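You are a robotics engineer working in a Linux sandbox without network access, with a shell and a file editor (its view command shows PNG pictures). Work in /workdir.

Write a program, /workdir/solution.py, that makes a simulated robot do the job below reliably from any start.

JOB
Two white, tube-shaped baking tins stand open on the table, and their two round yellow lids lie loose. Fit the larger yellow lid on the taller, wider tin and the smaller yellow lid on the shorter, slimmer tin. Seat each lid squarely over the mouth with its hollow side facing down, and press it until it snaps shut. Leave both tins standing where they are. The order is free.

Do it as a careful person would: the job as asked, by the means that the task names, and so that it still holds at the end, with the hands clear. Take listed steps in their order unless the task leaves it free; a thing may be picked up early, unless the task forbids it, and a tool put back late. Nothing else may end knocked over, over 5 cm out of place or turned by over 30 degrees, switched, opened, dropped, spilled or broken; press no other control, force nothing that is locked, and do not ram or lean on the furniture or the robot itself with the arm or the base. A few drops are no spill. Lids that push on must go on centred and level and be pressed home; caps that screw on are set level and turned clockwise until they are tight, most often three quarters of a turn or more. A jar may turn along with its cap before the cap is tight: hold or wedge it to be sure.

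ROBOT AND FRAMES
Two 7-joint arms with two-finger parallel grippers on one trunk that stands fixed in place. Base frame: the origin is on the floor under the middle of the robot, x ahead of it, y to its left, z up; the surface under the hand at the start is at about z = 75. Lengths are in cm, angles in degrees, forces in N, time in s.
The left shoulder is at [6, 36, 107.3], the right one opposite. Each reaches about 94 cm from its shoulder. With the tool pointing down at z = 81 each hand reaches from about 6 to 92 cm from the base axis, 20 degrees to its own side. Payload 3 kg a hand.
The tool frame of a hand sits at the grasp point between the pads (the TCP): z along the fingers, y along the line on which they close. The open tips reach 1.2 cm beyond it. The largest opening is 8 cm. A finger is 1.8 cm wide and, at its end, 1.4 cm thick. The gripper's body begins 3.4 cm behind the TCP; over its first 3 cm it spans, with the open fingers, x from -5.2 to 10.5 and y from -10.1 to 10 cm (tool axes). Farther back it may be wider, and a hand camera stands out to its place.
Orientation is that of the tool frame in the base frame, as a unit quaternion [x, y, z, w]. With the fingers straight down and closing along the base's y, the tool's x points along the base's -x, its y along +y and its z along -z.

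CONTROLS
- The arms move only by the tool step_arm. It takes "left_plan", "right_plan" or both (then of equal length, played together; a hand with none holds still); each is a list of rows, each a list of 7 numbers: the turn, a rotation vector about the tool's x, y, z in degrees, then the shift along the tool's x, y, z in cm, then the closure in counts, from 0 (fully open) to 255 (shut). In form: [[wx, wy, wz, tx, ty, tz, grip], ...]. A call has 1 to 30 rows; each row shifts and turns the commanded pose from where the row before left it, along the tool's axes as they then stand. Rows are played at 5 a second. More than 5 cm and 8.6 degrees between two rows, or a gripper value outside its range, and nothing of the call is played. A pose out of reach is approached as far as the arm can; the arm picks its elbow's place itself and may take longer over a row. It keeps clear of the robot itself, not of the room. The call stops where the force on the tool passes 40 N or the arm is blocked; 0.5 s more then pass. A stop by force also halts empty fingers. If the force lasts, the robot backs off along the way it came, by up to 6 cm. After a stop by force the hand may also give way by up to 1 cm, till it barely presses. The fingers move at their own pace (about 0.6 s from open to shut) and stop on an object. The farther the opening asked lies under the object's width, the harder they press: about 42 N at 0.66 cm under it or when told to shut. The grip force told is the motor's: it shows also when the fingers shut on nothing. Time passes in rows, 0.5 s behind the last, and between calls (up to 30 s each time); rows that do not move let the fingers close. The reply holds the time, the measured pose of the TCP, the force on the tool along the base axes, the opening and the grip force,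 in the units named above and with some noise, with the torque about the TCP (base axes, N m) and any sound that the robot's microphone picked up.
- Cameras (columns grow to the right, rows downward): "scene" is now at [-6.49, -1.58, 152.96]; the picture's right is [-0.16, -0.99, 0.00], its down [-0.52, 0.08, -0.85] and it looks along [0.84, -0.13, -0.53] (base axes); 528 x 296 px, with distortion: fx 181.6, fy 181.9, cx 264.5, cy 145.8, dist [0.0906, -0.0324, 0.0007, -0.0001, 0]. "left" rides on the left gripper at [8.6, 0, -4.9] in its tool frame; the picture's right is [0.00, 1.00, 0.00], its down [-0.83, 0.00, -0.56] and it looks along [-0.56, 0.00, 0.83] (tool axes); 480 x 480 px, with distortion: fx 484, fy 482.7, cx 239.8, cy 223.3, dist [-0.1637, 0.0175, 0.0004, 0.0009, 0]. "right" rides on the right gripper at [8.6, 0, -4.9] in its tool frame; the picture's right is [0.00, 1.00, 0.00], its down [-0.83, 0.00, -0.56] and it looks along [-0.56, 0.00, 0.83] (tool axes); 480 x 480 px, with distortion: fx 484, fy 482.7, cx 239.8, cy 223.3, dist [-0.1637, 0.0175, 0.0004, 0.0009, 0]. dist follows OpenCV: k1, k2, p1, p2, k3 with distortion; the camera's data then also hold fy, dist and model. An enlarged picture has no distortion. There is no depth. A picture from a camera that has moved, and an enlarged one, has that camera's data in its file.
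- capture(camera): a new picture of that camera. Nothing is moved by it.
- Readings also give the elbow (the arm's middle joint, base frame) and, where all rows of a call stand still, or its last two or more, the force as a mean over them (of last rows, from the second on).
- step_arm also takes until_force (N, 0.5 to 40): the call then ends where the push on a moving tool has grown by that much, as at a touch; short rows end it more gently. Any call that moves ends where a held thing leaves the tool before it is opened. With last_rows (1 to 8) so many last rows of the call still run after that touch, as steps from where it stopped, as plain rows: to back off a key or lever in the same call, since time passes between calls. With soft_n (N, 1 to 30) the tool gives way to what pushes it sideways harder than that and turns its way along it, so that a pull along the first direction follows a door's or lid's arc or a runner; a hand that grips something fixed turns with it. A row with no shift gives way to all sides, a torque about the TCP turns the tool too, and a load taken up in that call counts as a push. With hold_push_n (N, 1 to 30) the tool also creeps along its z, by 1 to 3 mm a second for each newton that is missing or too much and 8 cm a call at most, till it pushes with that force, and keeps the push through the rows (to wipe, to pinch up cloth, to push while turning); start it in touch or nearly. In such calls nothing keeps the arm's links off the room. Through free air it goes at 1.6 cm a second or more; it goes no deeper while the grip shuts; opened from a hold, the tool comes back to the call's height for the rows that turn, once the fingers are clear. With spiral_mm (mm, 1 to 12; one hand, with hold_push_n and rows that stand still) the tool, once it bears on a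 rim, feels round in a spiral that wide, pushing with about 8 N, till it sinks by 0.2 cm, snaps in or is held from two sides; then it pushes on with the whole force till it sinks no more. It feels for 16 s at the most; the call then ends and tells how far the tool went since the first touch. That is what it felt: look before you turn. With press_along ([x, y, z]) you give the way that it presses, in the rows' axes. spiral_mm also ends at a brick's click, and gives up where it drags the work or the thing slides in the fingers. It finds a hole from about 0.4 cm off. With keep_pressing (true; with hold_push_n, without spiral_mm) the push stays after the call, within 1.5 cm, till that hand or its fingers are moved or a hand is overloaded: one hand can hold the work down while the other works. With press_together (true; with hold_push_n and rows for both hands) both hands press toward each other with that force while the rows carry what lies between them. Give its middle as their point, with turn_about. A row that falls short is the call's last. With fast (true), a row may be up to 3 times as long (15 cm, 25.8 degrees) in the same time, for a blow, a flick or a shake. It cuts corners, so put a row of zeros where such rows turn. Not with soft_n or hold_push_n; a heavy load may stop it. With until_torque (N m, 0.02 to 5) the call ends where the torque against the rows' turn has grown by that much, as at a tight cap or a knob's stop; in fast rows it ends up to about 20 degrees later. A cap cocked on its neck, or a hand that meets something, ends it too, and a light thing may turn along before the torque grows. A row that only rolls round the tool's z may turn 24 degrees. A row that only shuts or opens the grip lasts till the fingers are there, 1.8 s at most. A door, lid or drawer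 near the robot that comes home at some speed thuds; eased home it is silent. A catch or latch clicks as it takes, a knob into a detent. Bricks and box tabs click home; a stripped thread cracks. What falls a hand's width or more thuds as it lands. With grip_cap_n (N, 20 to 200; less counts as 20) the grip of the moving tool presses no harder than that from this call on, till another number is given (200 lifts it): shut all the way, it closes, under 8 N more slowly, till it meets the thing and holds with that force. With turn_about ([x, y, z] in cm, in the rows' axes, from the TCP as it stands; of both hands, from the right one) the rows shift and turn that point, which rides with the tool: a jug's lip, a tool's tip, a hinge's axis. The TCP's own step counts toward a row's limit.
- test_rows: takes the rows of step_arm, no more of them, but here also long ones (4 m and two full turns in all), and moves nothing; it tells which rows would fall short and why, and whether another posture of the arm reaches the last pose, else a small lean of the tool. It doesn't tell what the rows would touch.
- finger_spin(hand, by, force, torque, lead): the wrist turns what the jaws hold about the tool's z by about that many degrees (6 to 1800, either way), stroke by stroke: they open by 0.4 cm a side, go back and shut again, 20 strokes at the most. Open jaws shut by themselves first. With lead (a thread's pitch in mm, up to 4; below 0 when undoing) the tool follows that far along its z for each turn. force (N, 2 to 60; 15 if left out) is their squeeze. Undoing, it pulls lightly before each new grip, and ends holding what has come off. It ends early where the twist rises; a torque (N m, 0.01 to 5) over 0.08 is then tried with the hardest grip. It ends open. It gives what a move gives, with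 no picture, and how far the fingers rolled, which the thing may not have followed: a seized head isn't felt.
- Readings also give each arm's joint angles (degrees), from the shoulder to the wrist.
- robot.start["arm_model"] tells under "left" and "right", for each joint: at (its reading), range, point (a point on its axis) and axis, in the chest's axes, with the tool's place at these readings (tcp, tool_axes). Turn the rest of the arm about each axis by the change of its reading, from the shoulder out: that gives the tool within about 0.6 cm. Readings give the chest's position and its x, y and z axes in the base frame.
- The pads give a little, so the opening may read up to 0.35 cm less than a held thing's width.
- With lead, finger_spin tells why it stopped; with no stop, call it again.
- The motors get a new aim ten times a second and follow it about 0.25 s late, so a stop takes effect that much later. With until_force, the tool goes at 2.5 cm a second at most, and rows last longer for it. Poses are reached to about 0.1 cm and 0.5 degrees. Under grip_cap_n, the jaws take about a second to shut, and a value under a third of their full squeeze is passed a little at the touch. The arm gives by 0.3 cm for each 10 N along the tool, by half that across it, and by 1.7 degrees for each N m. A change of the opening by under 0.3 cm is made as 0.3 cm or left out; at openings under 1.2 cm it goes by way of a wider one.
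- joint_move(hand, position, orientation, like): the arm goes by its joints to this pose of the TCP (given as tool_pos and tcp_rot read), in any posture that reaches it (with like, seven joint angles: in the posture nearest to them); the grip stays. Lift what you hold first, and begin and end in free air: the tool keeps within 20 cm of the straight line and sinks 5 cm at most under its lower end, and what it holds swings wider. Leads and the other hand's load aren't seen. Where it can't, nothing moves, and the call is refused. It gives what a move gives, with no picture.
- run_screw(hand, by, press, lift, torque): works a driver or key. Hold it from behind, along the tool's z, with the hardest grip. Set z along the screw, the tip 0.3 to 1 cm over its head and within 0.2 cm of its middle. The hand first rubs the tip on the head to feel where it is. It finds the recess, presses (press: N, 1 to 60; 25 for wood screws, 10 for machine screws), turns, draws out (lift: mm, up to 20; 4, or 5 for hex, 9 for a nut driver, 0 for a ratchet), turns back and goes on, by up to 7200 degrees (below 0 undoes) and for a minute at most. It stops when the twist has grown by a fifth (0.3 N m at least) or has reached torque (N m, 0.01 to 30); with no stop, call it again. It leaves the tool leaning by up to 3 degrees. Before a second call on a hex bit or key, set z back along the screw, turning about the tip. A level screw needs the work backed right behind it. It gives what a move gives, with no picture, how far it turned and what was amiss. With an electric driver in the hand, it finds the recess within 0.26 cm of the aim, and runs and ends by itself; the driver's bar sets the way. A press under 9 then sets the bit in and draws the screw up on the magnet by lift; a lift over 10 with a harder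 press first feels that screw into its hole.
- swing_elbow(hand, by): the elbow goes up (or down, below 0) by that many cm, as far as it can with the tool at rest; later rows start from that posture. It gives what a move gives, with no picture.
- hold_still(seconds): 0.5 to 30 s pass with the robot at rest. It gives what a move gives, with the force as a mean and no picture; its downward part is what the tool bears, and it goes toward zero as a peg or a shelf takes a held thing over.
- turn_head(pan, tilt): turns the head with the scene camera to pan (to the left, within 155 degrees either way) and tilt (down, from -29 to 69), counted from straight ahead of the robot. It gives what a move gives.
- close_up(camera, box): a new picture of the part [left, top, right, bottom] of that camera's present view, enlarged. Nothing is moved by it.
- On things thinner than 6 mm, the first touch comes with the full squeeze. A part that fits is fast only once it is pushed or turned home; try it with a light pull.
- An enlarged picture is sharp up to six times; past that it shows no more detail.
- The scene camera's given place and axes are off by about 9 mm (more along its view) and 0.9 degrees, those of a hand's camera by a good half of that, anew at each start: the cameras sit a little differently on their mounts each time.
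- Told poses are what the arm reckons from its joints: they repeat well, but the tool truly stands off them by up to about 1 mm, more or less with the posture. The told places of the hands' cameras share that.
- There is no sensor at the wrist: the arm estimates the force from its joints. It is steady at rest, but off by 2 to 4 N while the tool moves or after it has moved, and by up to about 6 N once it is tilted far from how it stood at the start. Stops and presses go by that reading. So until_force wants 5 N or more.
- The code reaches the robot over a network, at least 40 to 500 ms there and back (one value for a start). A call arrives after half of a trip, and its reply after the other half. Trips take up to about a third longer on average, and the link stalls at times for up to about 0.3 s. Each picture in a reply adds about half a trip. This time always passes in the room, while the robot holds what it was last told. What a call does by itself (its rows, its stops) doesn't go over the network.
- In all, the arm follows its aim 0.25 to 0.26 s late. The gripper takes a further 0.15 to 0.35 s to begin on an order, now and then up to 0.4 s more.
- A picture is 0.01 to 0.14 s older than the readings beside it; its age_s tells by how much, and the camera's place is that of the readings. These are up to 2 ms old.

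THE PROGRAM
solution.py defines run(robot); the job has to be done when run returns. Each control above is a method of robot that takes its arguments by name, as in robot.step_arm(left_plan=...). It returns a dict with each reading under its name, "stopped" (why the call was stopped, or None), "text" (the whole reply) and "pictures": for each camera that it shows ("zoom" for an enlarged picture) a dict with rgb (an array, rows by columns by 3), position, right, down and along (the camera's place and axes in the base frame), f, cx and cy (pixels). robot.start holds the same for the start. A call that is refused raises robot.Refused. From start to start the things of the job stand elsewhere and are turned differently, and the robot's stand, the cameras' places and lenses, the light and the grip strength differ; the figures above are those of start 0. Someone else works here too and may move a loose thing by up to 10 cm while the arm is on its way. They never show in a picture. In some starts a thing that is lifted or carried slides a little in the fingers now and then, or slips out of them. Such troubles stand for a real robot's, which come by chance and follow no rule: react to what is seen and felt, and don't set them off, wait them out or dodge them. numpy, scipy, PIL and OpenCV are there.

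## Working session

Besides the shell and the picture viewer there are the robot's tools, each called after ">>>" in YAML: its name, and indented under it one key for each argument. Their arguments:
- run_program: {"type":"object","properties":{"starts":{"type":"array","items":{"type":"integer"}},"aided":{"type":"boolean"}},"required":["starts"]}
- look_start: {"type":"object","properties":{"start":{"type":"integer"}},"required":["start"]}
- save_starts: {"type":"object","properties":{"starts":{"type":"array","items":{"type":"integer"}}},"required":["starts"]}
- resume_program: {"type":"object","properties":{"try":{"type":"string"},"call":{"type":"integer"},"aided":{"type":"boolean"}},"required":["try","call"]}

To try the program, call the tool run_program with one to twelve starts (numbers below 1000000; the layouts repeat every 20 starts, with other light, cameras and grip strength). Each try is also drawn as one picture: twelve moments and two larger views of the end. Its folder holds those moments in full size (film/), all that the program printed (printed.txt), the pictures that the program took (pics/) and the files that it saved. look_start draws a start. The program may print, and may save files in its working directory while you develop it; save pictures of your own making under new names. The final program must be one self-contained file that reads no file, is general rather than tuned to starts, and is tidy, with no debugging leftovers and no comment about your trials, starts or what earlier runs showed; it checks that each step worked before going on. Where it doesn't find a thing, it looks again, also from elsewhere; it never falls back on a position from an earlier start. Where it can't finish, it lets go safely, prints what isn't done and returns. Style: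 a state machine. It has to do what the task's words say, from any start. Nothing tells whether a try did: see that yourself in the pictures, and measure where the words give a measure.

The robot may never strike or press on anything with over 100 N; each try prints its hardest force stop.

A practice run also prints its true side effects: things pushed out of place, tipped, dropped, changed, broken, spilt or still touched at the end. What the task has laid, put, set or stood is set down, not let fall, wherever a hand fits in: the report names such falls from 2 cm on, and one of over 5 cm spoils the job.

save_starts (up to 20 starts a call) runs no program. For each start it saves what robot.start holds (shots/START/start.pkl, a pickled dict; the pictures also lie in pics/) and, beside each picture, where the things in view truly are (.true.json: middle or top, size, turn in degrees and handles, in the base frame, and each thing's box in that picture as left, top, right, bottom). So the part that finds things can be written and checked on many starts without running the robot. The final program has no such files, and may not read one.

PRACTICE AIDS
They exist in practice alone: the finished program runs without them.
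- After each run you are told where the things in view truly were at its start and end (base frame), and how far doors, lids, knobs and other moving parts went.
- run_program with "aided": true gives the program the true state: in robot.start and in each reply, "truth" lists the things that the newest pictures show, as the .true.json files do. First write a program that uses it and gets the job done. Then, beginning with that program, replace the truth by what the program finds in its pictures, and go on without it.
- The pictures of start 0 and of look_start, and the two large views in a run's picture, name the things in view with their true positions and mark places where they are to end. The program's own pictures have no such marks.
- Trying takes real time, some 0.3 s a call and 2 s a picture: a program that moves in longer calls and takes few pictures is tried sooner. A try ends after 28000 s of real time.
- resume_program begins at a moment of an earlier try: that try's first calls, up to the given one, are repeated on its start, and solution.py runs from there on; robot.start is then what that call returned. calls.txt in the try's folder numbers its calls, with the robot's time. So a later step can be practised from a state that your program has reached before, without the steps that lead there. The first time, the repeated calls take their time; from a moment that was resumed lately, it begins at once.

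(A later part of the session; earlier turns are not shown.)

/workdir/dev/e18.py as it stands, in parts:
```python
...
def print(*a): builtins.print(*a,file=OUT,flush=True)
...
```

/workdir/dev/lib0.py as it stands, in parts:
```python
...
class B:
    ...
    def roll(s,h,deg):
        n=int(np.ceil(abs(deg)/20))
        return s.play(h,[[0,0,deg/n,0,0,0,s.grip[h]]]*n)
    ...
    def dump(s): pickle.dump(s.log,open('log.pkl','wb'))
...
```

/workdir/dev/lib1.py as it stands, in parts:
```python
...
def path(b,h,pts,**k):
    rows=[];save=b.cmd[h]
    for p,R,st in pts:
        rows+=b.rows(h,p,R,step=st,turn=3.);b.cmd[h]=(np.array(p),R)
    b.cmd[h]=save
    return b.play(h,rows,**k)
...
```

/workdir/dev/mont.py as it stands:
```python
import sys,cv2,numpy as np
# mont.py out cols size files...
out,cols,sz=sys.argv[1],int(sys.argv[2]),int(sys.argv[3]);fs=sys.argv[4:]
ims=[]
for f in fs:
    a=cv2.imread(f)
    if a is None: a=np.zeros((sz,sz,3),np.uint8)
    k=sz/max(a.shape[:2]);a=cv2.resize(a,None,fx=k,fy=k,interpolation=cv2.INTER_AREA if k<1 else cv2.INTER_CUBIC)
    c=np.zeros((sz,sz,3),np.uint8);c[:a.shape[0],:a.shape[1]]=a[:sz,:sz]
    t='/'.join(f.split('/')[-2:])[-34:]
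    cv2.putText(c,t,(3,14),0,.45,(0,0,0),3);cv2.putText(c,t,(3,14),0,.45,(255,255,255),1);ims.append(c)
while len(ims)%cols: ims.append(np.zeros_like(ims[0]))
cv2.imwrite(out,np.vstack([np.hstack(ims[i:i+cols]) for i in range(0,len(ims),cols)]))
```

View /tmp/m.png

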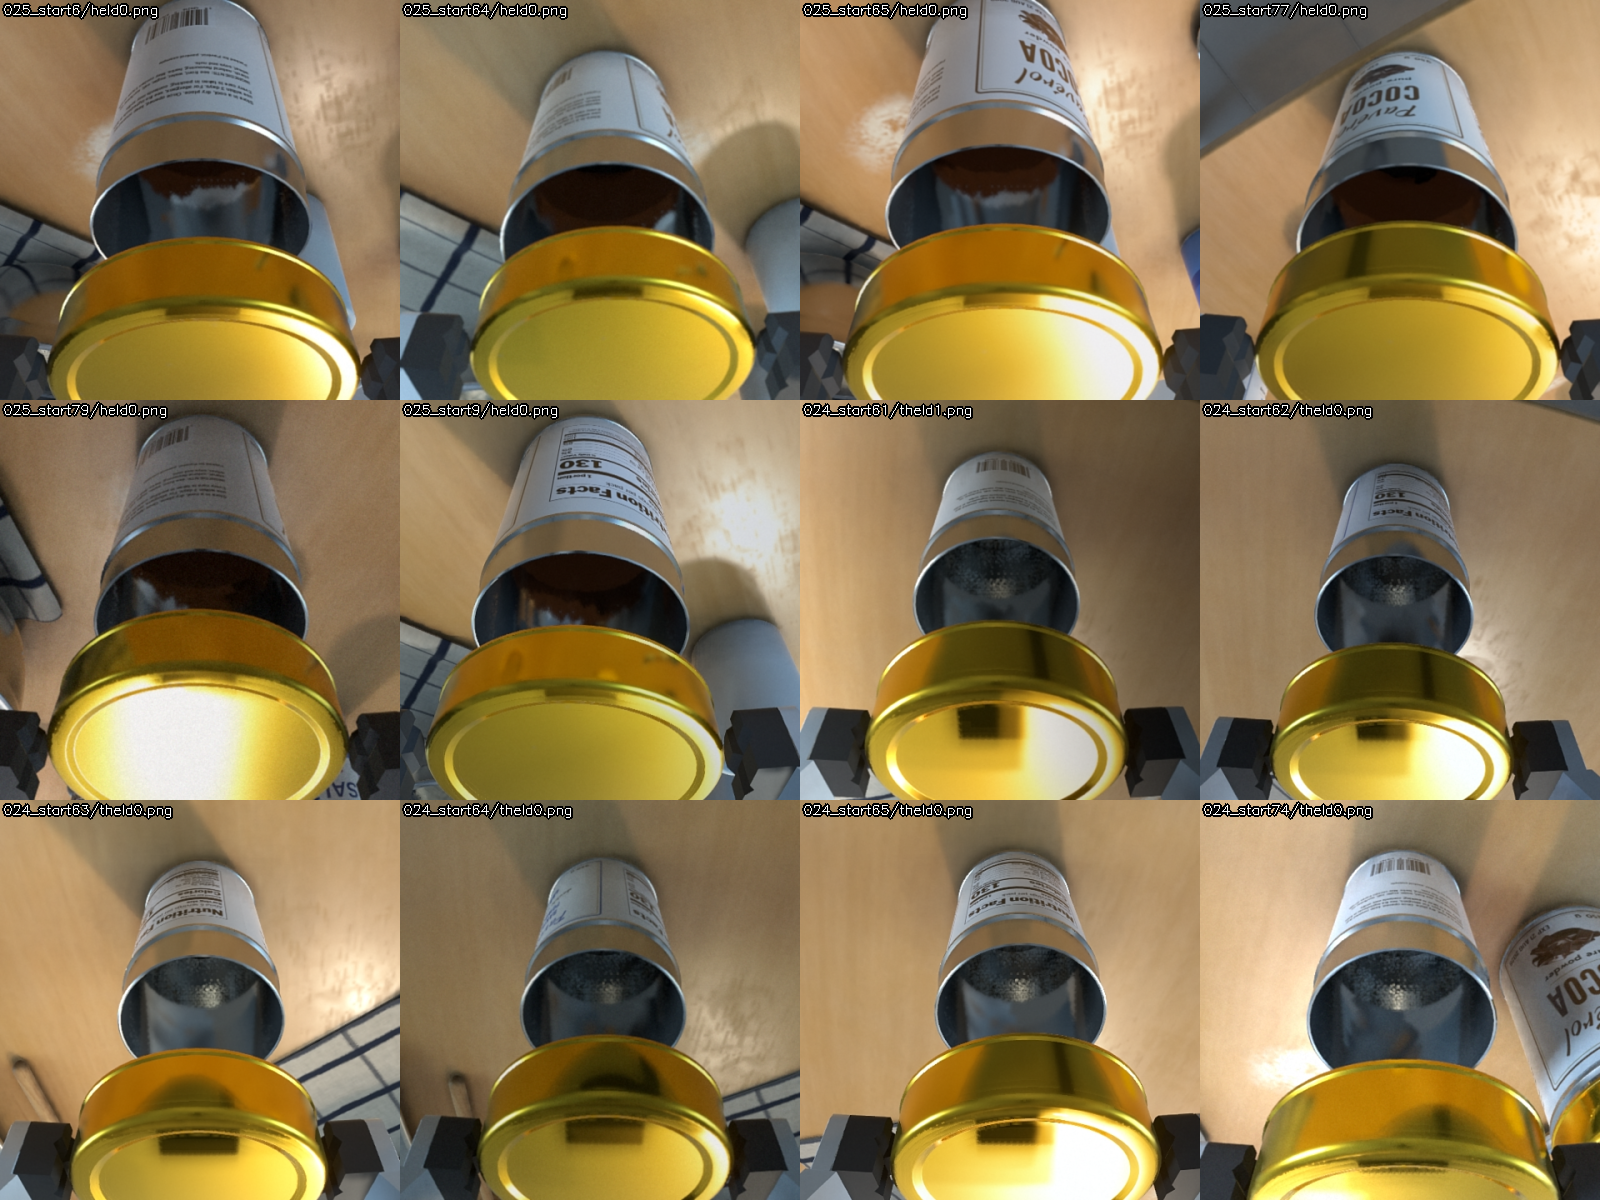

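```bash
cd /workdir; python3 dev/mont.py /tmp/m.png 3 480 runs/024_start61/Ttin0z.png runs/024_start64/Ttin1z.png runs/024_start77/Ttin3z.png runs/024_start65/ttin0z.png runs/024_start61/Tlid0bz.png runs/024_start64/Tend*z.png | head
```

```text
(no output)
```

View /tmp/m.png

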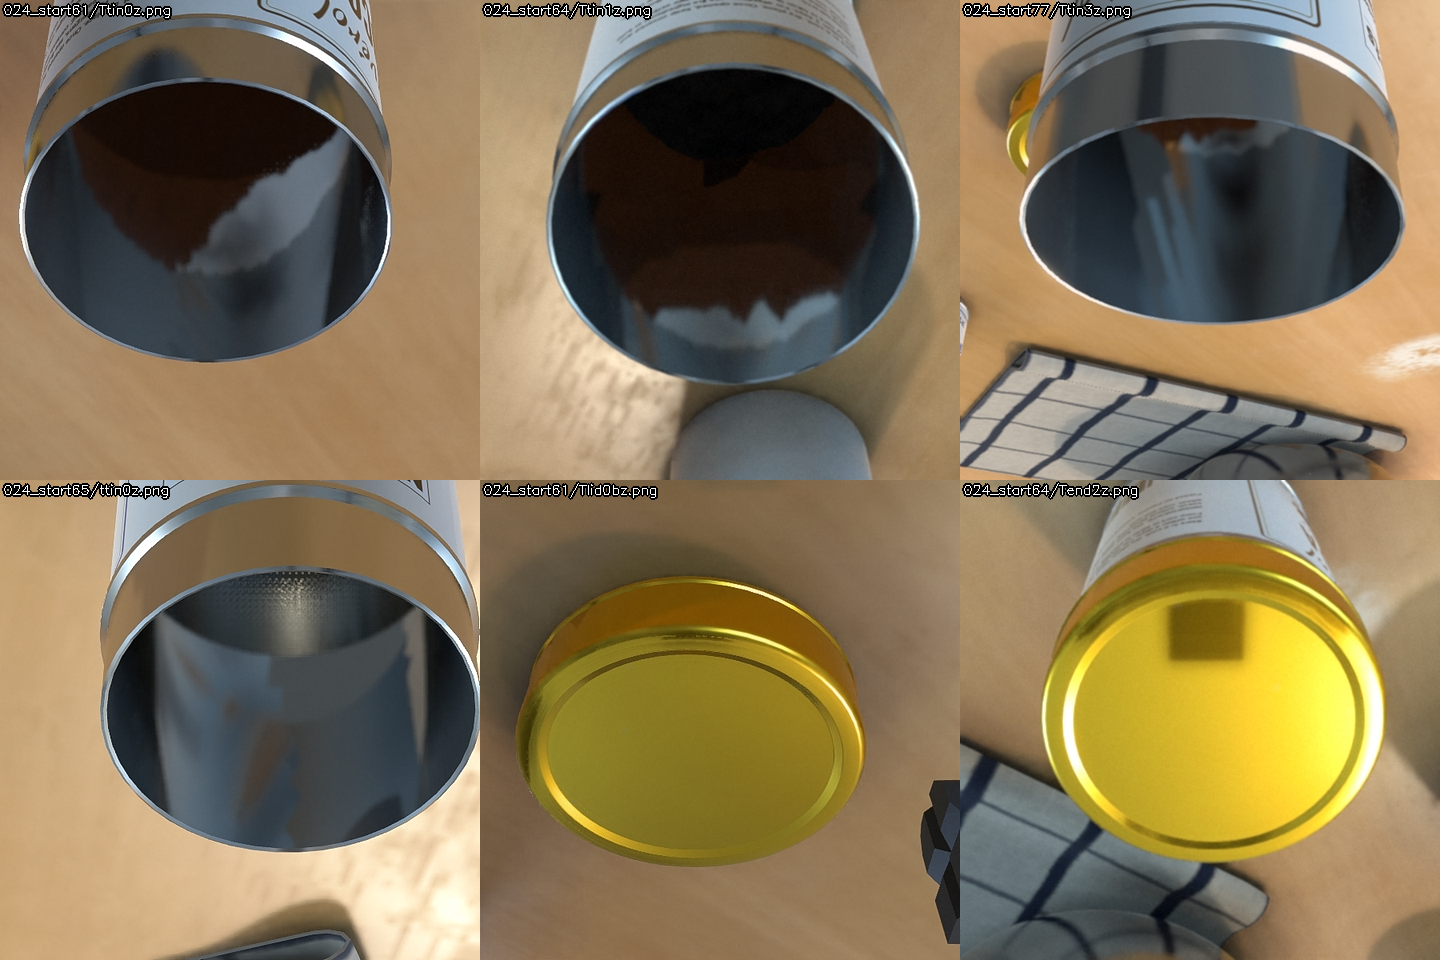

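```bash
mkdir -p /workdir/src; cd /workdir; cat > dev/data.py <<'E'
import pickle,glob,numpy as np,sys
def things(T):
    out={}
    if not T: return out
    if isinstance(T,dict):
        L=[]
        for v in T.values():
            if isinstance(v,list): L+=v
            elif isinstance(v,dict): L+=v.get('things',[])
        T=L
    for t in T:
        if 'size' not in t: continue
        if t['name']=='cocoa tin': out['T']=t
        if 'powder tin' in t['name']: out['t']=t
        if t['name']=='lid' and max(t['size'])>8.3: out['L']=t
        if t['name']=='lid' and 6.6<max(t['size'])<7.1: out['l']=t
    return out
def load(d):
    L=pickle.load(open(d+'/log.pkl','rb'))
    for e in L: e['T']=things(e['truth'])
    return {e['tag']:e for e in L}
D24=sorted(glob.glob('/workdir/runs/024_start*'))
D25=sorted(glob.glob('/workdir/runs/025_start*'))
E
python3 -c "
import sys;sys.path.insert(0,'dev')
from data import *
L=load(D24[0]);e=L['Ttin0'];print(e['T']);print({k:v for k,v in e['pic'].items() if k!='rgb'});print({k:v for k,v in e['state'].items() if k not in('truth',)})
print({k:v for k,v in L['Ttin0z']['pic'].items() if k!='rgb'})
"
```

```text
{'T': {'name': 'cocoa tin', 'centre': [57.8, 6.9, 81.3], 'size': [7.8, 7.8, 12.6], 'yaw': 173.0, 'tilt': 0, 'foot_top_z': [75.0, 87.6]}, 't': {'name': 'empty baking powder tin', 'centre': [54.6, -26.5, 80.0], 'size': [6.0, 6.0, 10.0], 'yaw': 155.0, 'tilt': 0, 'foot_top_z': [75.0, 85.0]}, 'L': {'name': 'lid', 'centre': [60.0, 21.0, 75.9], 'size': [8.6, 8.6, 1.8], 'yaw': -90.0, 'tilt': 0, 'foot_top_z': [75.0, 76.8]}, 'l': {'name': 'lid', 'centre': [58.0, -7.0, 75.9], 'size': [6.8, 6.8, 1.8], 'yaw': -90.0, 'tilt': 0, 'foot_top_z': [75.0, 76.8]}}
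{'position': array([ 40.64,  16.44, 110.16]), 'right': array([ 0.4894,  0.8721, -0.0031]), 'down': array([ 0.625 , -0.3481,  0.6987]), 'along': array([ 0.6082, -0.3439, -0.7154]), 'f': 484.0, 'cx': 239.8, 'cy': 223.3, 'fy': 482.7, 'dist': array([-0.1637,  0.0175,  0.0004,  0.0009,  0.    ]), 'model': 'radial', 'age_s': 0.114}
{'stopped': None, 'text': "time: 18.1\nleft_tool_pos: [48.78, 11.87, 106.83]\nleft_tcp_rot: [0.251, 0.964, -0.023, 0.085]\nleft_force: [-0.1, -0.1, -2.0]\nleft_wrist_torque: [-0.02, 0.07, -0.02]\nleft_width: 8.0\nleft_grip_force: 0.1\nleft_joint angles: [16.0, -14.6, 13.1, 137.6, 4.7, 46.6, -3.3]\nleft_elbow: [5.29, 34.3, 139.9]\nright_tool_pos: [47.95, -52.01, 109.99]\nright_tcp_rot: [0.0, 1.0, 0.0, 0.0]\nright_force: [-0.5, -0.4, -0.5]\nright_wrist_torque: [-0.04, -0.23, 0.02]\nright_width: 8.0\nright_grip_force: 0.0\nright_joint angles: [-8.5, -18.7, -11.5, 133.9, -4.0, 64.4, -17.6]\nright_elbow: [3.29, -37.31, 139.8]\nleft joints allow a turn about the tool's z of: [210.0, -160.0]\nchest position: [-0.03, -0.02, 107.31]\nchest axes: [[1.0, 0.0, 0.0001], [0.0, 1.0, 0.0], [-0.0001, 0.0, 1.0]]\nhead pan, tilt: [-0.1, 45.1]", 'time': 18.1, 'left_tool_pos': [48.78, 11.87, 106.83], 'left_tcp_rot': [0.251, 0.964, -0.023, 0.085], 'left_force': [-0.1, -0.1, -2.0], 'left_wrist_torque': [-0.02, 0.07, -0.02], 'left_width': 8.0, 'left_grip_force': 0.1, 'left_joint angles': [16.0, -14.6, 13.1, 137.6, 4.7, 46.6, -3.3], 'left_elbow': [5.29, 34.3, 139.9], 'right_tool_pos': [47.95, -52.01, 109.99], 'right_tcp_rot': [0.0, 1.0, 0.0, 0.0], 'right_force': [-0.5, -0.4, -0.5], 'right_wrist_torque': [-0.04, -0.23, 0.02], 'right_width': 8.0, 'right_grip_force': 0.0, 'right_joint angles': [-8.5, -18.7, -11.5, 133.9, -4.0, 64.4, -17.6], 'right_elbow': [3.29, -37.31, 139.8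], "left joints allow a turn about the tool's z of": [210.0, -160.0], 'chest position': [-0.03, -0.02, 107.31], 'chest axes': [[1.0, 0.0, 0.0001], [0.0, 1.0, 0.0], [-0.0001, 0.0, 1.0]], 'head pan, tilt': [-0.1, 45.1]}
{'position': array([ 40.64,  16.45, 110.16]), 'right': array([ 0.4894,  0.8721, -0.0031]), 'down': array([ 0.6249, -0.3481,  0.6988]), 'along': array([ 0.6083, -0.344 , -0.7153]), 'f': 1452.4, 'cx': 232.7, 'cy': 324.9, 'age_s': 0.106}
```

```bash
cd /workdir; cat > dev/v0.py <<'E'
import cv2
import numpy as np
from scipy.ndimage import gaussian_filter1d
from scipy.optimize import least_squares
from scipy.spatial.transform import Rotation as Rot
UP=np.array([0,0,1.])
class View:
    def __init__(s,pic,mount=np.zeros(6)):
        s.rgb=pic['rgb'].astype(np.float32)
        s.told=(np.array(pic['position'],float),np.array([pic['right'],pic['down'],pic['along']],float))
        s.K=np.array([[pic['f'],0,pic['cx']],[0,pic.get('fy',pic['f']),pic['cy']],[0,0,1.]])
        s.dist=np.array(pic.get('dist',np.zeros(5)),float)
        s.pos,s.axes=s.placed(mount)
    def placed(s,mount):
        pos,axes=s.told
        return pos+mount[:3]@axes,Rot.from_rotvec(mount[3:6],degrees=True).as_matrix().T@axes
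    def ideal(s,P):
        d=(P-s.pos)@s.axes.T
        return d[...,:2]/np.maximum(d[...,2:],1e-3)
    def project(s,P):
        q=s.ideal(P);x,y=q[...,0],q[...,1]
        k1,k2,p1,p2,k3=s.dist;r2=np.minimum(x*x+y*y,2.0);g=1+r2*(k1+r2*(k2+r2*k3))
        x,y=x*g+2*p1*x*y+p2*(r2+2*x*x),y*g+p1*(r2+2*y*y)+2*p2*x*y
        return np.stack([s.K[0,0]*x+s.K[0,2],s.K[1,1]*y+s.K[1,2]],-1)
    def rays(s,px):
        q=cv2.undistortPointsIter(np.array(px,float).reshape(-1,1,2),s.K,s.dist,None,None,(3,30,1e-9))[:,0]
        return np.column_stack([q,np.ones(len(q))])
    def inside(s,px,m=2):
        h,w=s.rgb.shape[:2]
        return (px[...,0]>=m)&(px[...,0]<=w-1-m)&(px[...,1]>=m)&(px[...,1]<=h-1-m)
    def scale(s,P):
        return s.K[0,0]/((P-s.pos)@s.axes[2])
def sample(ch,px):
    sh=px.shape[:-1];q=px.reshape(sh[0],-1,2).astype(np.float32)
    return cv2.remap(ch,q,None,cv2.INTER_LINEAR,borderMode=cv2.BORDER_REPLICATE).reshape(sh+ch.shape[2:])
def ring(c,r,n=72):
    a=np.arange(n)*2*np.pi/n
    return c+r*np.column_stack([np.cos(a),np.sin(a),np.zeros(n)])
def normals(px):
    t=np.roll(px,-1,0)-np.roll(px,1,0);n=t[:,::-1]*[1,-1];n/=np.linalg.norm(n,axis=1)[:,None]+1e-9
    return n*np.sign(((px-px.mean(0))*n).sum())
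def profiles(ch,px,nrm,reach):
    st=np.arange(-np.ceil(reach)-2,np.ceil(reach)+2.1,.5);tan=nrm[:,::-1]*[1,-1]
    q=px[:,None,None]+st[None,:,None,None]*nrm[:,None,None]+np.arange(-2,3)[None,None,:,None]*tan[:,None,None]
    return st,sample(ch,q).mean(2)
def peak(st,resp,reach):
    w=resp*np.exp(-.5*(st/reach/1.5)**2)*(np.abs(st)<=reach)
    i=np.clip(w.argmax(1),1,len(st)-2);k=np.arange(len(i));a,b,c=resp[k,i-1],resp[k,i],resp[k,i+1]
    return st[i]+.5*np.clip(.5*(a-c)/np.minimum(a-2*b+c,-1e-9),-1,1),b
def on_plane(pos,axes,rays,z):
    d=rays@axes
    return pos+d*((z-pos[2])/d[:,2])[:,None]
E
cat > dev/t1.py <<'E'
import sys;sys.path.insert(0,'/workdir/dev')
from data import *
from v0 import *
def chan(v,kind):
    r,g,b=v.rgb.transpose(2,0,1)
    if kind=='lum': return np.log(v.rgb.mean(2)+15)
    if kind=='blue': return np.log(b+15)
    if kind=='ridge': return np.log(b+30)
    if kind=='warm': return np.log((r+20)/(b+20))
def seek(v,c,r,span=3,step=.1):
    g=np.arange(-span-r-1,span+r+1.01,step);X,Y=np.meshgrid(g,g,indexing='ij')
    px=v.project(np.stack([X+c[0],Y+c[1],X*0+c[2]],-1));im=cv2.GaussianBlur(sample(chan(v,'lum'),px),(0,0),.08/step)
    m=int(round((r+1)/step));n=len(g)-2*m;sc=0
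    for u in ring(np.zeros(3),1,32):
        def sh(rad):
            i,j=np.rint(u[:2]*rad/step).astype(int)+m;return im[i:i+n,j:j+n]
        sc=sc+np.clip(sh(r+.1)-sh(r-.35),-.5,.5)/16
    i,j=np.unravel_index(sc.argmax(),sc.shape)
    return c+[g[i+m],g[j+m],0],sc.max()
def mouth(v,c,r,kind):
    c=c.copy();ch=chan(v,kind);z=c[2]
    for reach in (.3,.15,.1):
        px=v.project(ring(c,r,90));n=normals(px);k=v.scale(c);R=max(2.5,reach*k)
        st,pr=profiles(ch,px,n,R)
        if kind=='ridge': resp=-gaussian_filter1d(pr,max(1.6,2*.045*k),order=2,axis=1)
        else: resp=gaussian_filter1d(pr,1.5,order=1,axis=1)
        t,s=peak(st,resp,R);ok=v.inside(px,3)&(s>.3*np.median(s))
        rays=v.rays((px+t[:,None]*n)[ok]);P=on_plane(v.pos,v.axes,rays,z)
        f=least_squares(lambda p:np.hypot(*(P[:,:2]-p[:2]).T)-p[2],[*c[:2],r],loss='cauchy',f_scale=.03)
        c[:2]=f.x[:2];r=f.x[2]
    good=np.abs(f.fun)<.06
    return c,r,rays[good],good.sum()/90,f.fun[good].std()
def bundle(obs,c0,r0,sz=.1,sr=.1,foc=1e-4):
    sig=np.array([.35]*3+[.35]*3+[5,5,sz,sr,foc])
    def res(x):
        p=x*sig;out=[x]
        for v,rays in obs:
            P=on_plane(*v.placed(p[:6]),rays*[1+p[10],1+p[10],1],c0[2]+p[8])
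            out.append((np.hypot(*(P[:,:2]-c0[:2]-p[6:8]).T)-r0-p[9])/.04)
        return np.concatenate(out)
    f=least_squares(res,np.zeros(11));p=f.x*sig
    return p[:6],c0+p[6:9],r0+p[9],f.fun[11:].std()*.04,p[10]
if __name__=='__main__':
  for suf in ('','z'):
   for kind in ('lum','blue','ridge','warm'):
    rows=[]
    for d in D24:
        L=load(d)
        for k,r0,top in(('T',3.9,87.6),('t',3.,85.)):
            if k+'tin0' not in L: continue
            tc=np.r_[L[k+'tin0']['T'][k]['centre'][:2],top];obs=[];fr=[]
            for i in range(4):
                v=View(L[f'{k}tin{i}{suf}']['pic']);c,s=seek(v,tc,r0,span=1.5);c,r,rays,g,sd=mouth(v,c,r0-.05,kind);obs.append((v,rays));fr.append(g)
            m,c,r,sd,fo=bundle(obs,tc,r0,1,1)
            rows.append([k=='T',*(c-tc),r-r0,sd,min(fr),*m])
    A=np.array(rows,float)
    np.set_printoptions(precision=3,suppress=True,linewidth=160)
    for kk in (1,0):
        a=A[A[:,0]==kk][:,1:];print(suf,kind,kk,'mean',a.mean(0)[:6],'sd',a.std(0))
E
time python3 dev/t1.py
```

```text
 lum 1 mean [ 0.012  0.027 -0.258 -0.216  0.024  0.856] sd [0.041 0.049 0.446 0.159 0.021 0.157 0.309 0.254 1.304 0.537 0.281 0.355]
 lum 0 mean [-0.01  -0.003  0.004 -0.108  0.02   0.889] sd [0.046 0.048 0.085 0.015 0.007 0.018 0.235 0.312 0.639 0.253 0.341 0.454]
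 blue 1 mean [ 0.007  0.032 -0.095 -0.178  0.025  0.831] sd [0.035 0.065 0.186 0.021 0.028 0.111 0.3   0.407 0.551 0.2   0.327 0.334]
 blue 0 mean [-0.012 -0.004  0.025 -0.113  0.018  0.858] sd [0.046 0.047 0.087 0.014 0.007 0.035 0.236 0.311 0.641 0.252 0.34  0.459]
 ridge 1 mean [ 0.008  0.031  0.03  -0.093  0.026  0.816] sd [0.035 0.066 0.172 0.018 0.026 0.114 0.303 0.429 0.549 0.162 0.317 0.337]
 ridge 0 mean [-0.008 -0.001  0.055 -0.033  0.025  0.841] sd [0.044 0.048 0.086 0.013 0.006 0.04  0.233 0.314 0.637 0.236 0.35  0.441]
 warm 1 mean [-0.022  0.008  0.002 -0.044  0.025  0.747] sd [0.029 0.04  0.089 0.04  0.006 0.106 0.308 0.297 0.639 0.199 0.391 0.294]
 warm 0 mean [-0.029 -0.014  0.026  0.002  0.029  0.778] sd [0.047 0.049 0.123 0.031 0.007 0.065 0.229 0.324 0.716 0.262 0.364 0.449]
z lum 1 mean [ 0.01   0.024 -0.131 -0.173  0.017  0.821] sd [0.041 0.053 0.363 0.124 0.024 0.151 0.318 0.274 1.035 0.434 0.304 0.317]
z lum 0 mean [-0.016 -0.011  0.061 -0.091  0.012  0.858] sd [0.044 0.044 0.094 0.008 0.006 0.033 0.238 0.315 0.617 0.25  0.32  0.359]
z blue 1 mean [ 0.005  0.027  0.01  -0.137  0.018  0.833] sd [0.032 0.064 0.186 0.009 0.029 0.11  0.313 0.408 0.567 0.199 0.347 0.319]
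z blue 0 mean [-0.016 -0.011  0.071 -0.089  0.011  0.872] sd [0.044 0.044 0.093 0.004 0.006 0.026 0.238 0.315 0.628 0.259 0.32  0.366]
z ridge 1 mean [ 0.006  0.025  0.037 -0.099  0.022  0.808] sd [0.035 0.061 0.176 0.012 0.029 0.099 0.311 0.408 0.515 0.18  0.328 0.328]
z ridge 0 mean [-0.017 -0.01   0.045 -0.056  0.016  0.829] sd [0.042 0.044 0.096 0.008 0.005 0.06  0.234 0.314 0.601 0.244 0.333 0.355]
z warm 1 mean [ 0.     0.019  0.061 -0.041  0.024  0.761] sd [0.043 0.053 0.137 0.022 0.027 0.123 0.313 0.396 0.585 0.198 0.37  0.232]
z warm 0 mean [-0.021 -0.013  0.114  0.024  0.016  0.823] sd [0.044 0.044 0.118 0.034 0.007 0.077 0.246 0.335 0.671 0.261 0.295 0.306]
real	0m12.141s
user	0m11.546s
sys	0m0.660s
```

```bash
cd /workdir; cat > dev/t2.py <<'E'
from t1 import *
np.set_printoptions(precision=3,suppress=True,linewidth=160)
for suf,kind in (('z','blue'),):
    for d in D24:
        L=load(d)
        for k,r0,top in(('T',3.763,87.6),('t',2.911,85.)):
            if k+'tin0' not in L: continue
            tc=np.r_[L[k+'tin0']['T'][k]['centre'][:2],top];obs=[];fr=[];ss=[]
            for i in range(4):
                v=View(L[f'{k}tin{i}{suf}']['pic']);c,s=seek(v,tc,r0+.1,span=1.5);c,r,rays,g,sd=mouth(v,c,r0,kind);obs.append((v,rays));fr.append(g);ss.append(s)
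            m,c,r,sd,fo=bundle(obs,tc,r0,1,.02,.01)
            print(d[-2:],k,L[k+'tin0']['cam'][0],c-tc,'%.3f %.3f f %.4f'%(r-r0,sd,fo),m.round(2),np.round(fr,2),np.round(ss,2))
E
cd dev; python3 t2.py
```

```text
61 T l [-0.012 -0.031  0.008] -0.000 0.009 f -0.0023 [ 0.65  0.28 -0.46  0.12  0.05 -0.08] [0.91 0.88 0.94 0.93] [0.98 1.   0.99 0.85]
61 t r [-0.044 -0.002 -0.123] -0.005 0.011 f -0.0003 [ 0.09 -0.04 -0.55  0.09  0.14  0.2 ] [1.   0.93 0.88 0.89] [0.94 0.89 0.92 0.85]
62 T l [-0.004  0.015 -0.06 ] -0.003 0.008 f 0.0014 [-0.59 -0.36 -0.66 -0.27 -0.66 -0.05] [0.96 0.83 0.9  0.96] [0.99 0.99 0.87 0.87]
62 t r [-0.105 -0.086 -0.023] 0.008 0.011 f 0.0045 [ 0.11 -0.6  -1.52 -0.37  0.15 -0.26] [0.94 0.93 0.93 0.92] [0.87 0.89 0.83 0.86]
63 T r [-0.026 -0.007 -0.037] 0.000 0.008 f 0.0014 [-0.   -0.39 -0.65  0.14  0.38  0.23] [0.96 0.97 0.84 0.94] [0.95 1.   0.98 0.93]
63 t r [-0.034 -0.035  0.02 ] -0.002 0.009 f -0.0017 [-0.01 -0.35 -0.73  0.19  0.3   0.3 ] [0.97 0.82 0.96 0.87] [0.92 0.96 0.91 0.96]
64 T l [-0.022 -0.059  0.09 ] 0.002 0.014 f 0.0039 [-0.44  0.11 -0.19  0.21  0.3   0.31] [0.9  0.83 0.96 0.93] [0.91 0.89 0.94 0.9 ]
64 t r [-0.    -0.068  0.106] -0.004 0.010 f 0.0012 [-0.14 -0.35 -0.81 -0.33 -0.17 -0.31] [0.97 0.93 0.88 0.9 ] [0.96 0.94 0.93 0.96]
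65 T l [0.03  0.02  0.189] -0.019 0.006 f -0.0039 [-0.11  0.06  0.8  -0.06  0.47  0.51] [0.94 1.   1.   0.97] [0.99 0.96 0.86 0.55]
65 t r [0.037 0.018 0.058] -0.003 0.008 f 0.0001 [-0.51 -0.1  -0.21 -0.41 -0.54  0.2 ] [0.9  0.89 0.93 0.86] [0.97 0.92 0.94 0.87]
67 T l [ 0.005 -0.026 -0.12 ] -0.005 0.007 f 0.0000 [-0.25  0.4  -0.82 -0.19 -0.65  0.34] [0.92 0.89 0.97 0.98] [1.   1.   0.9  0.53]
67 t r [-0.061 -0.019 -0.013] -0.001 0.007 f -0.0008 [ 0.32  0.45  0.24  0.02  0.47 -0.06] [1.   0.97 0.87 0.89] [0.99 0.93 0.91 0.9 ]
70 T l [ 0.011  0.012 -0.002] 0.006 0.012 f -0.0005 [ 0.16 -0.58 -0.33 -0.03 -0.09 -0.04] [0.96 0.82 0.92 0.94] [0.92 1.   0.99 0.9 ]
70 t r [-0.025  0.006  0.089] -0.014 0.009 f -0.0077 [ 0.01 -0.15  0.47 -0.14 -0.48 -0.13] [0.91 0.9  0.87 0.92] [0.97 0.91 0.89 0.88]
73 T l [ 0.055  0.031 -3.532] -0.049 0.121 f -0.0570 [ 0.16 -0.83  2.1   3.83 -0.09  0.83] [0.98 0.84 0.91 0.6 ] [0.8  0.85 0.88 0.39]
73 t r [0.038 0.025 0.184] -0.001 0.011 f -0.0024 [-0.21  0.19  0.3   0.46  0.09 -0.44] [0.99 0.92 0.89 0.87] [0.97 0.92 0.93 0.89]
74 T l [ 0.002  0.097 -0.191] 0.013 0.015 f 0.0029 [-0.29 -0.43  0.1  -0.06  0.32 -0.5 ] [0.97 0.87 0.9  0.89] [1.   0.97 0.96 0.83]
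74 t r [0.023 0.073 0.21 ] -0.003 0.031 f -0.0030 [ 0.03 -0.13  0.77  0.37 -0.56  0.94] [0.98 0.99 0.89 0.94] [0.92 0.83 0.85 0.53]
77 T l [-0.007  0.006 -0.059] -0.011 0.007 f -0.0025 [-0.21  0.07  0.49  0.34 -0.14 -0.61] [0.94 0.86 0.98 0.98] [1.   1.   0.99 0.91]
77 t r [ 0.037 -0.056  0.125] 0.005 0.009 f 0.0012 [-0.18  0.32 -0.23  0.02 -0.25  0.3 ] [0.99 0.94 0.92 0.91] [0.98 0.93 0.93 0.96]
78 T l [ 0.016 -0.006  0.005] 0.007 0.006 f 0.0007 [ 0.21 -0.25  0.3  -0.11 -0.11  0.12] [0.94 0.84 0.9  0.94] [0.96 0.99 0.98 0.83]
78 t r [-0.002 -0.025  0.114] -0.001 0.009 f -0.0022 [ 0.44  0.4  -0.51  0.1   0.   -0.33] [0.99 0.92 0.87 0.93] [0.98 0.89 0.91 0.92]
79 T r [-0.051  0.026 -0.265] 0.017 0.007 f 0.0024 [ 0.1  -0.01  0.19  0.02 -0.24 -0.05] [0.97 0.96 1.   0.93] [0.99 0.98 0.93 0.92]
79 t r [-0.051  0.032  0.06 ] -0.001 0.011 f -0.0004 [ 0.06  0.2   0.03  0.1  -0.16  0.1 ] [0.97 0.87 0.9  0.84] [0.91 0.93 0.87 0.91]
```

```bash
cd /workdir; python3 dev/mont.py /tmp/m.png 4 400 runs/024_start73/Ttin{2z,3,3z}.png runs/024_start74/ttin3z.png runs/024_start65/Ttin3z.png runs/024_start67/Ttin3z.png runs/024_start79/Ttin{0,3}z.png
```

```text
(no output)
```

View /tmp/m.png

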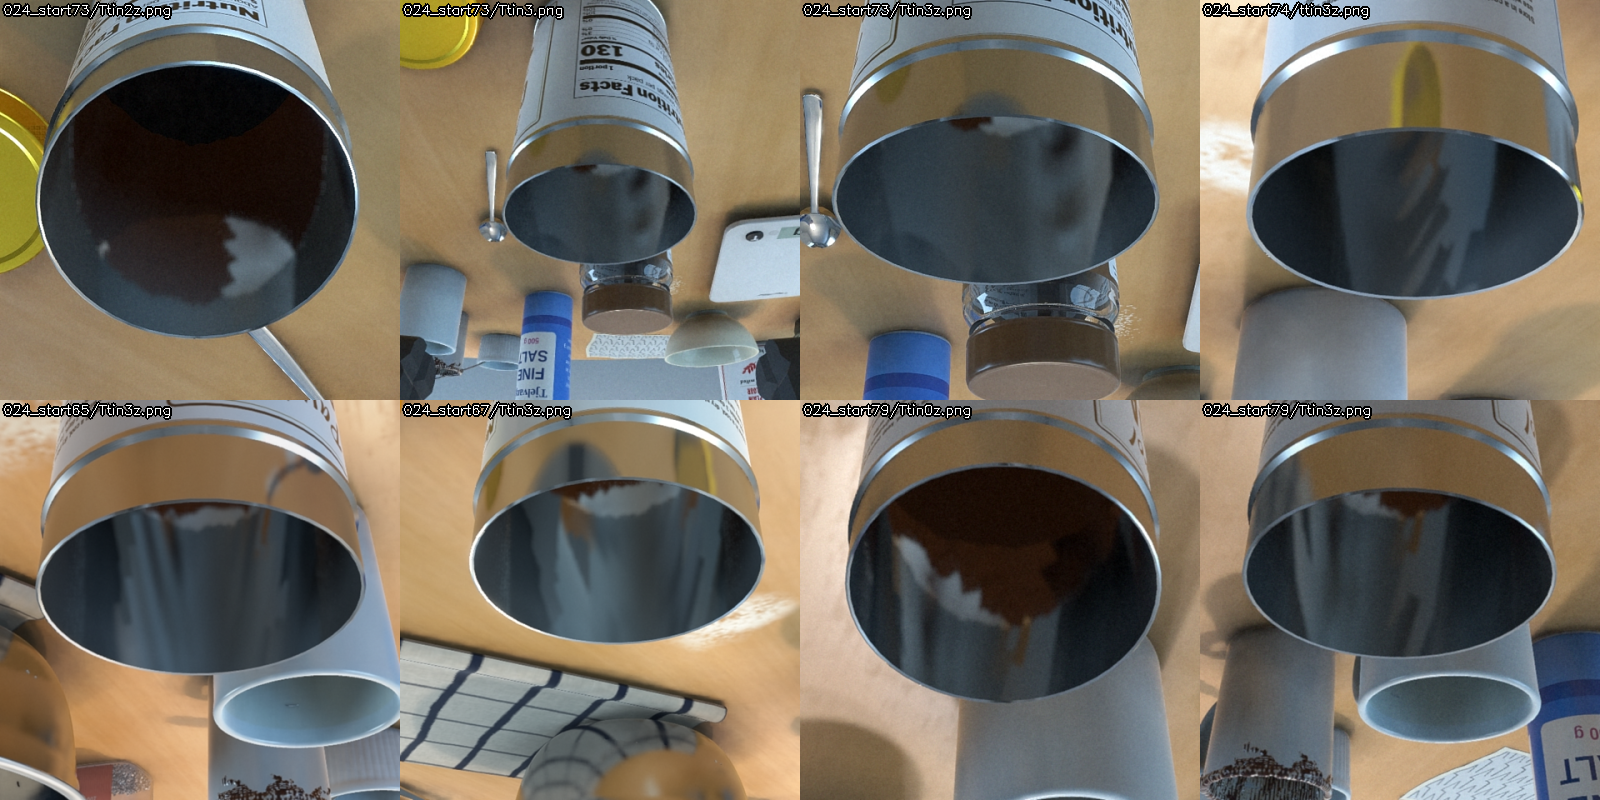

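```bash
cd /workdir; cat > dev/t3.py <<'E'
from t1 import *
np.set_printoptions(precision=3,suppress=True,linewidth=170)
INNER={'T':3.763,'t':2.911};TOP={'T':87.6,'t':85.}
def calib(L,k,views=(0,1,2,3)):
    tc=np.r_[L[k+'tin0']['T'][k]['centre'][:2],TOP[k]];obs=[];m=np.zeros(6);r0=INNER[k];c=tc
    for i in views:
        v=View(L[f'{k}tin{i}z']['pic'],m)
        (cc,s),rr=max(((seek(v,c,r0*f+.1,span=1.5),r0*f) for f in (.94,.97,1,1.03,1.06)),key=lambda a:a[0][1])
        cc,r,rays,g,sd=mouth(v,cc,rr,'blue');obs.append((v,rays))
        m,c,r,sd,fo=bundle(obs,tc,r0,.08,.005)
    return m,c,sd
if __name__=='__main__':
    M={}
    for d in D24:
        L=load(d)
        for k in 'Tt':
            if k+'tin0' not in L: continue
            m,c,sd=calib(L,k);M[d,k]=(m,c);print(d[-2:],k,c-np.r_[L[k+'tin0']['T'][k]['centre'][:2],TOP[k]],'%.3f'%sd,m.round(2))
    pickle.dump(M,open('/tmp/M.pkl','wb'))
E
cd dev; sed -i 's/sig=np.array(\[.35\]\*3+\[.35\]\*3/sig=np.array([.3,.3,.55]+[.33]*3/' t1.py; python3 t3.py
cat > t4.py <<'E'
from t3 import *
def yellow(v,kind):
    r,g,b=v.rgb.transpose(2,0,1)
    if kind=='log': return np.log((g+15)/(b+15))
    if kind=='norm': return (g-b)/(g+b+30)
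    if kind=='lin': return (g-1.5*b)/100
    if kind=='sat': return 1-(b+10)/((r+g)/2+10)
def shape(R,rb=0,zb=0,rho=.3,H=1.8,n=120):
    prof=[(R+rb,zb)]+[(R-rho+rho*np.cos(a),H-rho+rho*np.sin(a)) for a in np.radians([0,20,40,60,80])]
    return np.vstack([ring(np.array([0,0,z-.9]),r,n) for r,z in prof])
def posed(pts,x): return Rot.from_rotvec([x[3],x[4],0],degrees=True).apply(pts)+x[:3]
def outline(v,P,n=90):
    q=v.ideal(P);i=cv2.convexHull(q.astype(np.float32),returnPoints=False)[:,0];i=np.r_[i,i[0]]
    s=np.r_[0,np.cumsum(np.linalg.norm(np.diff(q[i],axis=0),axis=1))];t=(np.arange(n)+.5)/n*s[-1]
    j=np.searchsorted(s,t)-1;w=((t-s[j])/(s[j+1]-s[j]))[:,None]
    return i[j],i[j+1],w
def lidfit(v,x0,pts,sig,kind,reaches=(.5,.25,.12,.1),keep=None):
    ch=yellow(v,kind);x=np.array(x0,float);sig=np.array(sig,float)
    for reach in reaches:
        a,b,w=outline(v,posed(pts,x));M=pts[a]*(1-w)+pts[b]*w
        px=v.project(posed(M,x));n=normals(px);k=v.scale(x[:3]);R=max(2.5,reach*k)
        st,pr=profiles(ch,px,n,R);t,s=peak(st,-gaussian_filter1d(pr,2,order=1,axis=1),R)
        ins=v.inside(px,3);ok=ins&(s>.3*np.median(s[ins]));e=(px+t[:,None]*n)[ok];n=n[ok];M=M[ok]
        def res(d): return np.r_[((v.project(posed(M,x0+d*sig))-e)*n).sum(1)/k/(reach*.3),d*.3]
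        f=least_squares(res,(x-x0)/sig,loss='cauchy');x=x0+f.x*sig
    r=f.fun[:-5]*reach*.3
    return x,(np.abs(r)<.06).sum()/ins.sum(),r[np.abs(r)<.06].std(),e,M,r,n
if __name__=='__main__':
  M=pickle.load(open('/tmp/M.pkl','rb'))
  for kind in ('log','norm','lin','sat'):
   for suf in ('a','az','b','bz'):
    out={'T':[],'t':[]}
    for d in D24:
        L=load(d)
        for k,lk,R in(('T','L',4.3),('t','l',3.4)):
            if (d,k) not in M: continue
            e=L.get(f'{k}lid0{suf}');t=L[f'{k}lid0{suf[0]}']['T'].get(lk)
            if not t: continue
            v=View(e['pic'],M[d,k][0]);x0=np.r_[t['centre'],0,0]
            x,g,sd,*_=lidfit(v,x0+[.1,.1,0,0,0],shape(R),[2,2,1,.01,.01],kind)
            dd=np.r_[v.axes[2][:2]];dd/=np.linalg.norm(dd);er=x[:3]-x0[:3]
            out[k].append([er[:2]@dd,er[:2]@[-dd[1],dd[0]],er[2],g,sd])
    for k in out: a=np.array(out[k]);print(kind,suf,k,np.median(a,0),a.std(0),a[:,3].min().round(2))
E
python3 t4.py
```

```text
61 T [-0.012 -0.031  0.009] 0.009 [ 0.64  0.28 -0.42  0.11  0.06 -0.07]
61 t [-0.045 -0.002 -0.096] 0.011 [ 0.09 -0.03 -0.6   0.08  0.14  0.19]
62 T [-0.004  0.015 -0.048] 0.008 [-0.6  -0.35 -0.71 -0.27 -0.66 -0.05]
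62 t [-0.105 -0.086 -0.027] 0.011 [ 0.11 -0.6  -1.58 -0.34  0.15 -0.25]
63 T [-0.026 -0.007 -0.027] 0.008 [-0.   -0.38 -0.69  0.15  0.38  0.23]
63 t [-0.035 -0.035  0.026] 0.009 [-0.01 -0.35 -0.72  0.18  0.3   0.29]
64 T [-0.022 -0.058  0.08 ] 0.014 [-0.44  0.11 -0.24  0.22  0.3   0.31]
64 t [-0.    -0.068  0.107] 0.010 [-0.14 -0.35 -0.85 -0.34 -0.17 -0.31]
65 T [0.029 0.02  0.063] 0.007 [-0.12 -0.08  0.89 -0.16  0.47  0.52]
65 t [0.038 0.018 0.06 ] 0.008 [-0.51 -0.1  -0.22 -0.42 -0.53  0.19]
67 T [ 0.005 -0.025 -0.1  ] 0.006 [-0.25  0.42 -0.86 -0.19 -0.64  0.33]
67 t [-0.061 -0.019 -0.011] 0.007 [ 0.32  0.45  0.25  0.01  0.47 -0.05]
70 T [ 0.011  0.011 -0.009] 0.012 [ 0.16 -0.58 -0.29 -0.02 -0.09 -0.04]
70 t [-0.025  0.005  0.101] 0.009 [ 0.01 -0.16  0.54 -0.18 -0.49 -0.12]
73 T [0.048 0.046 0.004] 0.010 [ 0.1  -0.23  0.77  0.45  0.15 -0.29]
73 t [0.038 0.024 0.163] 0.011 [-0.21  0.17  0.37  0.46  0.09 -0.43]
74 T [ 0.002  0.097 -0.19 ] 0.015 [-0.29 -0.42  0.09 -0.03  0.32 -0.49]
74 t [0.024 0.073 0.19 ] 0.031 [ 0.03 -0.15  0.84  0.36 -0.55  0.9 ]
77 T [-0.007  0.006 -0.041] 0.007 [-0.21  0.08  0.48  0.32 -0.14 -0.6 ]
77 t [ 0.037 -0.056  0.104] 0.009 [-0.18  0.31 -0.21  0.03 -0.25  0.29]
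78 T [ 0.016 -0.006 -0.005] 0.006 [ 0.21 -0.26  0.32 -0.1  -0.11  0.12]
78 t [-0.001 -0.025  0.106] 0.009 [ 0.44  0.39 -0.46  0.09  0.   -0.32]
79 T [-0.052  0.026 -0.083] 0.009 [ 0.1   0.18  0.07  0.13 -0.24 -0.04]
79 t [-0.051  0.032  0.057] 0.011 [ 0.06  0.19  0.04  0.09 -0.16  0.1 ]Traceback (most recent call last):
  File "/workdir/dev/t4.py", line 37, in <module>
    e=L.get(f'{k}lid0{suf}');t=L[f'{k}lid0{suf[0]}']['T'].get(lk)
                               ~^^^^^^^^^^^^^^^^^^^^
KeyError: 'tlid0a'
```

```bash
cd /workdir/dev; sed -i "s/if (d,k) not in M: continue/if (d,k) not in M or k+'lid0b' not in L: continue/" t4.py; python3 t4.py
```

```text
log a T [ 0.601 -0.009 -1.332  0.717  0.026] [0.077 0.058 0.221 0.061 0.002] 0.58
log a t [ 0.5   -0.01  -1.479  0.778  0.025] [0.145 0.073 0.533 0.124 0.002] 0.5
log az T [ 0.611  0.001 -1.307  0.937  0.022] [0.047 0.046 0.104 0.037 0.004] 0.88
log az t [ 0.518  0.013 -1.403  0.978  0.021] [0.064 0.076 0.099 0.013 0.001] 0.96
log b T [ 0.638  0.02  -0.572  0.867  0.021] [0.056 0.041 0.161 0.076 0.003] 0.61
log b t [ 0.501  0.004 -0.702  0.822  0.023] [0.183 0.073 0.277 0.136 0.003] 0.57
log bz T [ 0.659  0.024 -0.593  0.9    0.019] [0.093 0.034 0.173 0.107 0.003] 0.59
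log bz t [ 0.511  0.007 -0.554  0.911  0.019] [0.108 0.08  0.126 0.093 0.002] 0.59
norm a T [ 0.573 -0.007 -1.271  0.778  0.025] [0.072 0.057 0.216 0.074 0.002] 0.55
norm a t [ 0.469 -0.021 -1.273  0.811  0.026] [0.135 0.076 0.535 0.096 0.003] 0.6
norm az T [ 0.607 -0.    -1.296  0.95   0.022] [0.048 0.046 0.102 0.033 0.004] 0.89
norm az t [ 0.514  0.014 -1.396  0.989  0.021] [0.064 0.076 0.099 0.014 0.001] 0.96
norm b T [ 0.628  0.025 -0.564  0.878  0.021] [0.062 0.041 0.149 0.08  0.003] 0.6
norm b t [ 0.489 -0.    -0.593  0.856  0.022] [0.17  0.074 0.273 0.122 0.003] 0.58
norm bz T [ 0.642  0.024 -0.552  0.9    0.018] [0.053 0.036 0.146 0.076 0.003] 0.63
norm bz t [ 0.507  0.006 -0.536  0.911  0.018] [0.055 0.07  0.099 0.014 0.001] 0.88
lin a T [ 0.573  0.007 -1.307  0.739  0.026] [0.069 0.061 0.185 0.098 0.001] 0.55
lin a t [ 0.486 -0.005 -1.47   0.722  0.025] [0.12  0.077 0.392 0.114 0.003] 0.53
lin az T [ 0.612  0.    -1.303  0.961  0.021] [0.048 0.046 0.096 0.037 0.004] 0.89
lin az t [ 0.515  0.018 -1.398  0.989  0.019] [0.064 0.076 0.104 0.021 0.001] 0.94
lin b T [ 0.63   0.024 -0.554  0.889  0.02 ] [0.061 0.039 0.142 0.083 0.003] 0.6
lin b t [ 0.49  -0.009 -0.531  0.889  0.022] [0.057 0.067 0.097 0.02  0.003] 0.86
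lin bz T [ 0.637  0.022 -0.536  0.906  0.018] [0.041 0.036 0.079 0.014 0.002] 0.89
lin bz t [ 0.508  0.002 -0.535  0.911  0.017] [0.056 0.07  0.1   0.019 0.002] 0.87
sat a T [ 0.533 -0.014 -1.156  0.817  0.024] [0.071 0.058 0.219 0.092 0.002] 0.52
sat a t [ 0.429 -0.018 -1.168  0.833  0.025] [0.13  0.074 0.532 0.097 0.002] 0.54
sat az T [ 0.584 -0.002 -1.256  0.95   0.021] [0.048 0.045 0.099 0.028 0.004] 0.9
sat az t [ 0.497  0.016 -1.361  0.989  0.02 ] [0.064 0.075 0.098 0.013 0.001] 0.96
sat b T [ 0.595  0.024 -0.54   0.883  0.02 ] [0.06  0.042 0.148 0.077 0.003] 0.61
sat b t [ 0.46   0.003 -0.564  0.856  0.022] [0.16  0.07  0.26  0.119 0.002] 0.59
sat bz T [ 0.61   0.022 -0.532  0.9    0.018] [0.056 0.037 0.145 0.072 0.002] 0.64
sat bz t [ 0.484  0.009 -0.513  0.911  0.019] [0.056 0.07  0.098 0.017 0.001] 0.87
```

```bash
cd /workdir/dev; cat > t5.py <<'E'
from t4 import *
M=pickle.load(open('/tmp/M.pkl','rb'))
for k,lk,R in(('T','L',4.3),('t','l',3.4)):
    obs=[]
    for d in D24:
        L=load(d)
        if (d,k) not in M: continue
        for tag,e in L.items():
            if tag.startswith(k+'lid') and tag.endswith('z'):
                t=L[tag[:-1]]['T'].get(lk)
                if not t or t['tilt']>1: continue
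                v=View(e['pic'],M[d,k][0]);x0=np.r_[t['centre'],0,0]
                x,g,sd,ed,*_=lidfit(v,x0,shape(R-.2,n=240),[2,2,1,.01,.01],'lin')
                if g>.85: obs.append((v,x0,ed,tag))
    def dist(v,x,pts,ed):
        q=v.project(posed(pts,x));h=cv2.convexHull(q.astype(np.float32),returnPoints=False)[:,0];q=q[h];n=np.roll(q,-1,0)-q;n=n[:,::-1]*[1,-1];n/=np.linalg.norm(n,axis=1)[:,None];n*=np.sign(((q-q.mean(0))*n).sum())
        return ((ed@n.T)-(q*n).sum(1)).max(1)/v.scale(x[:3])
    def res(p):
        return np.concatenate([dist(v,x+[*np.zeros(5)],shape(*p,n=120),ed) for v,x,ed,_ in obs])
    p=np.array([R-.2,0,0,.3,1.8])
    for it in range(3):
        f=least_squares(res,p,loss='soft_l1',f_scale=.03,diff_step=None,x_scale=.1);p=f.x
        print(k,len(obs),p,f.fun.std(),np.median(np.abs(f.fun)))
        pts=shape(*p);offs=[]
        for i,(v,x,ed,tag) in enumerate(obs):
            g=least_squares(lambda o:dist(v,x+[*o,0,0,0],pts,ed),[0,0],loss='soft_l1',f_scale=.03);offs.append(g.x);obs[i]=(v,x+[*g.x,0,0,0],ed,tag)
        offs=np.array(offs);print('  offs',offs.mean(0),offs.std(0))
E
time python3 t5.py
```

```text
T 37 [ 3.916  0.171  0.074 -0.105  1.667] 0.06248023151652707 0.038762118199929196
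  offs [-0.011  0.006] [0.068 0.054]
T 37 [ 3.934  0.152  0.071 -0.083  1.672] 0.024696235203928964 0.010451651901711167
  offs [0. 0.] [0.001 0.001]
T 37 [ 3.937  0.148  0.067 -0.081  1.672] 0.024650927688566426 0.010469710311116409
  offs [0.001 0.   ] [0.001 0.   ]
t 23 [3.159 0.067 0.047 0.249 1.835] 0.08154508544686388 0.05210713119654028
  offs [-0.014  0.007] [0.085 0.076]
t 23 [3.161 0.067 0.064 0.222 1.807] 0.02376609119306093 0.010316249023184579
  offs [-0. -0.] [0.001 0.001]
t 23 [3.161 0.067 0.065 0.221 1.807] 0.02374933948093087 0.010353012445263678
  offs [-0. -0.] [0. 0.]
real	0m3.281s
user	0m3.273s
sys	0m0.212s
```

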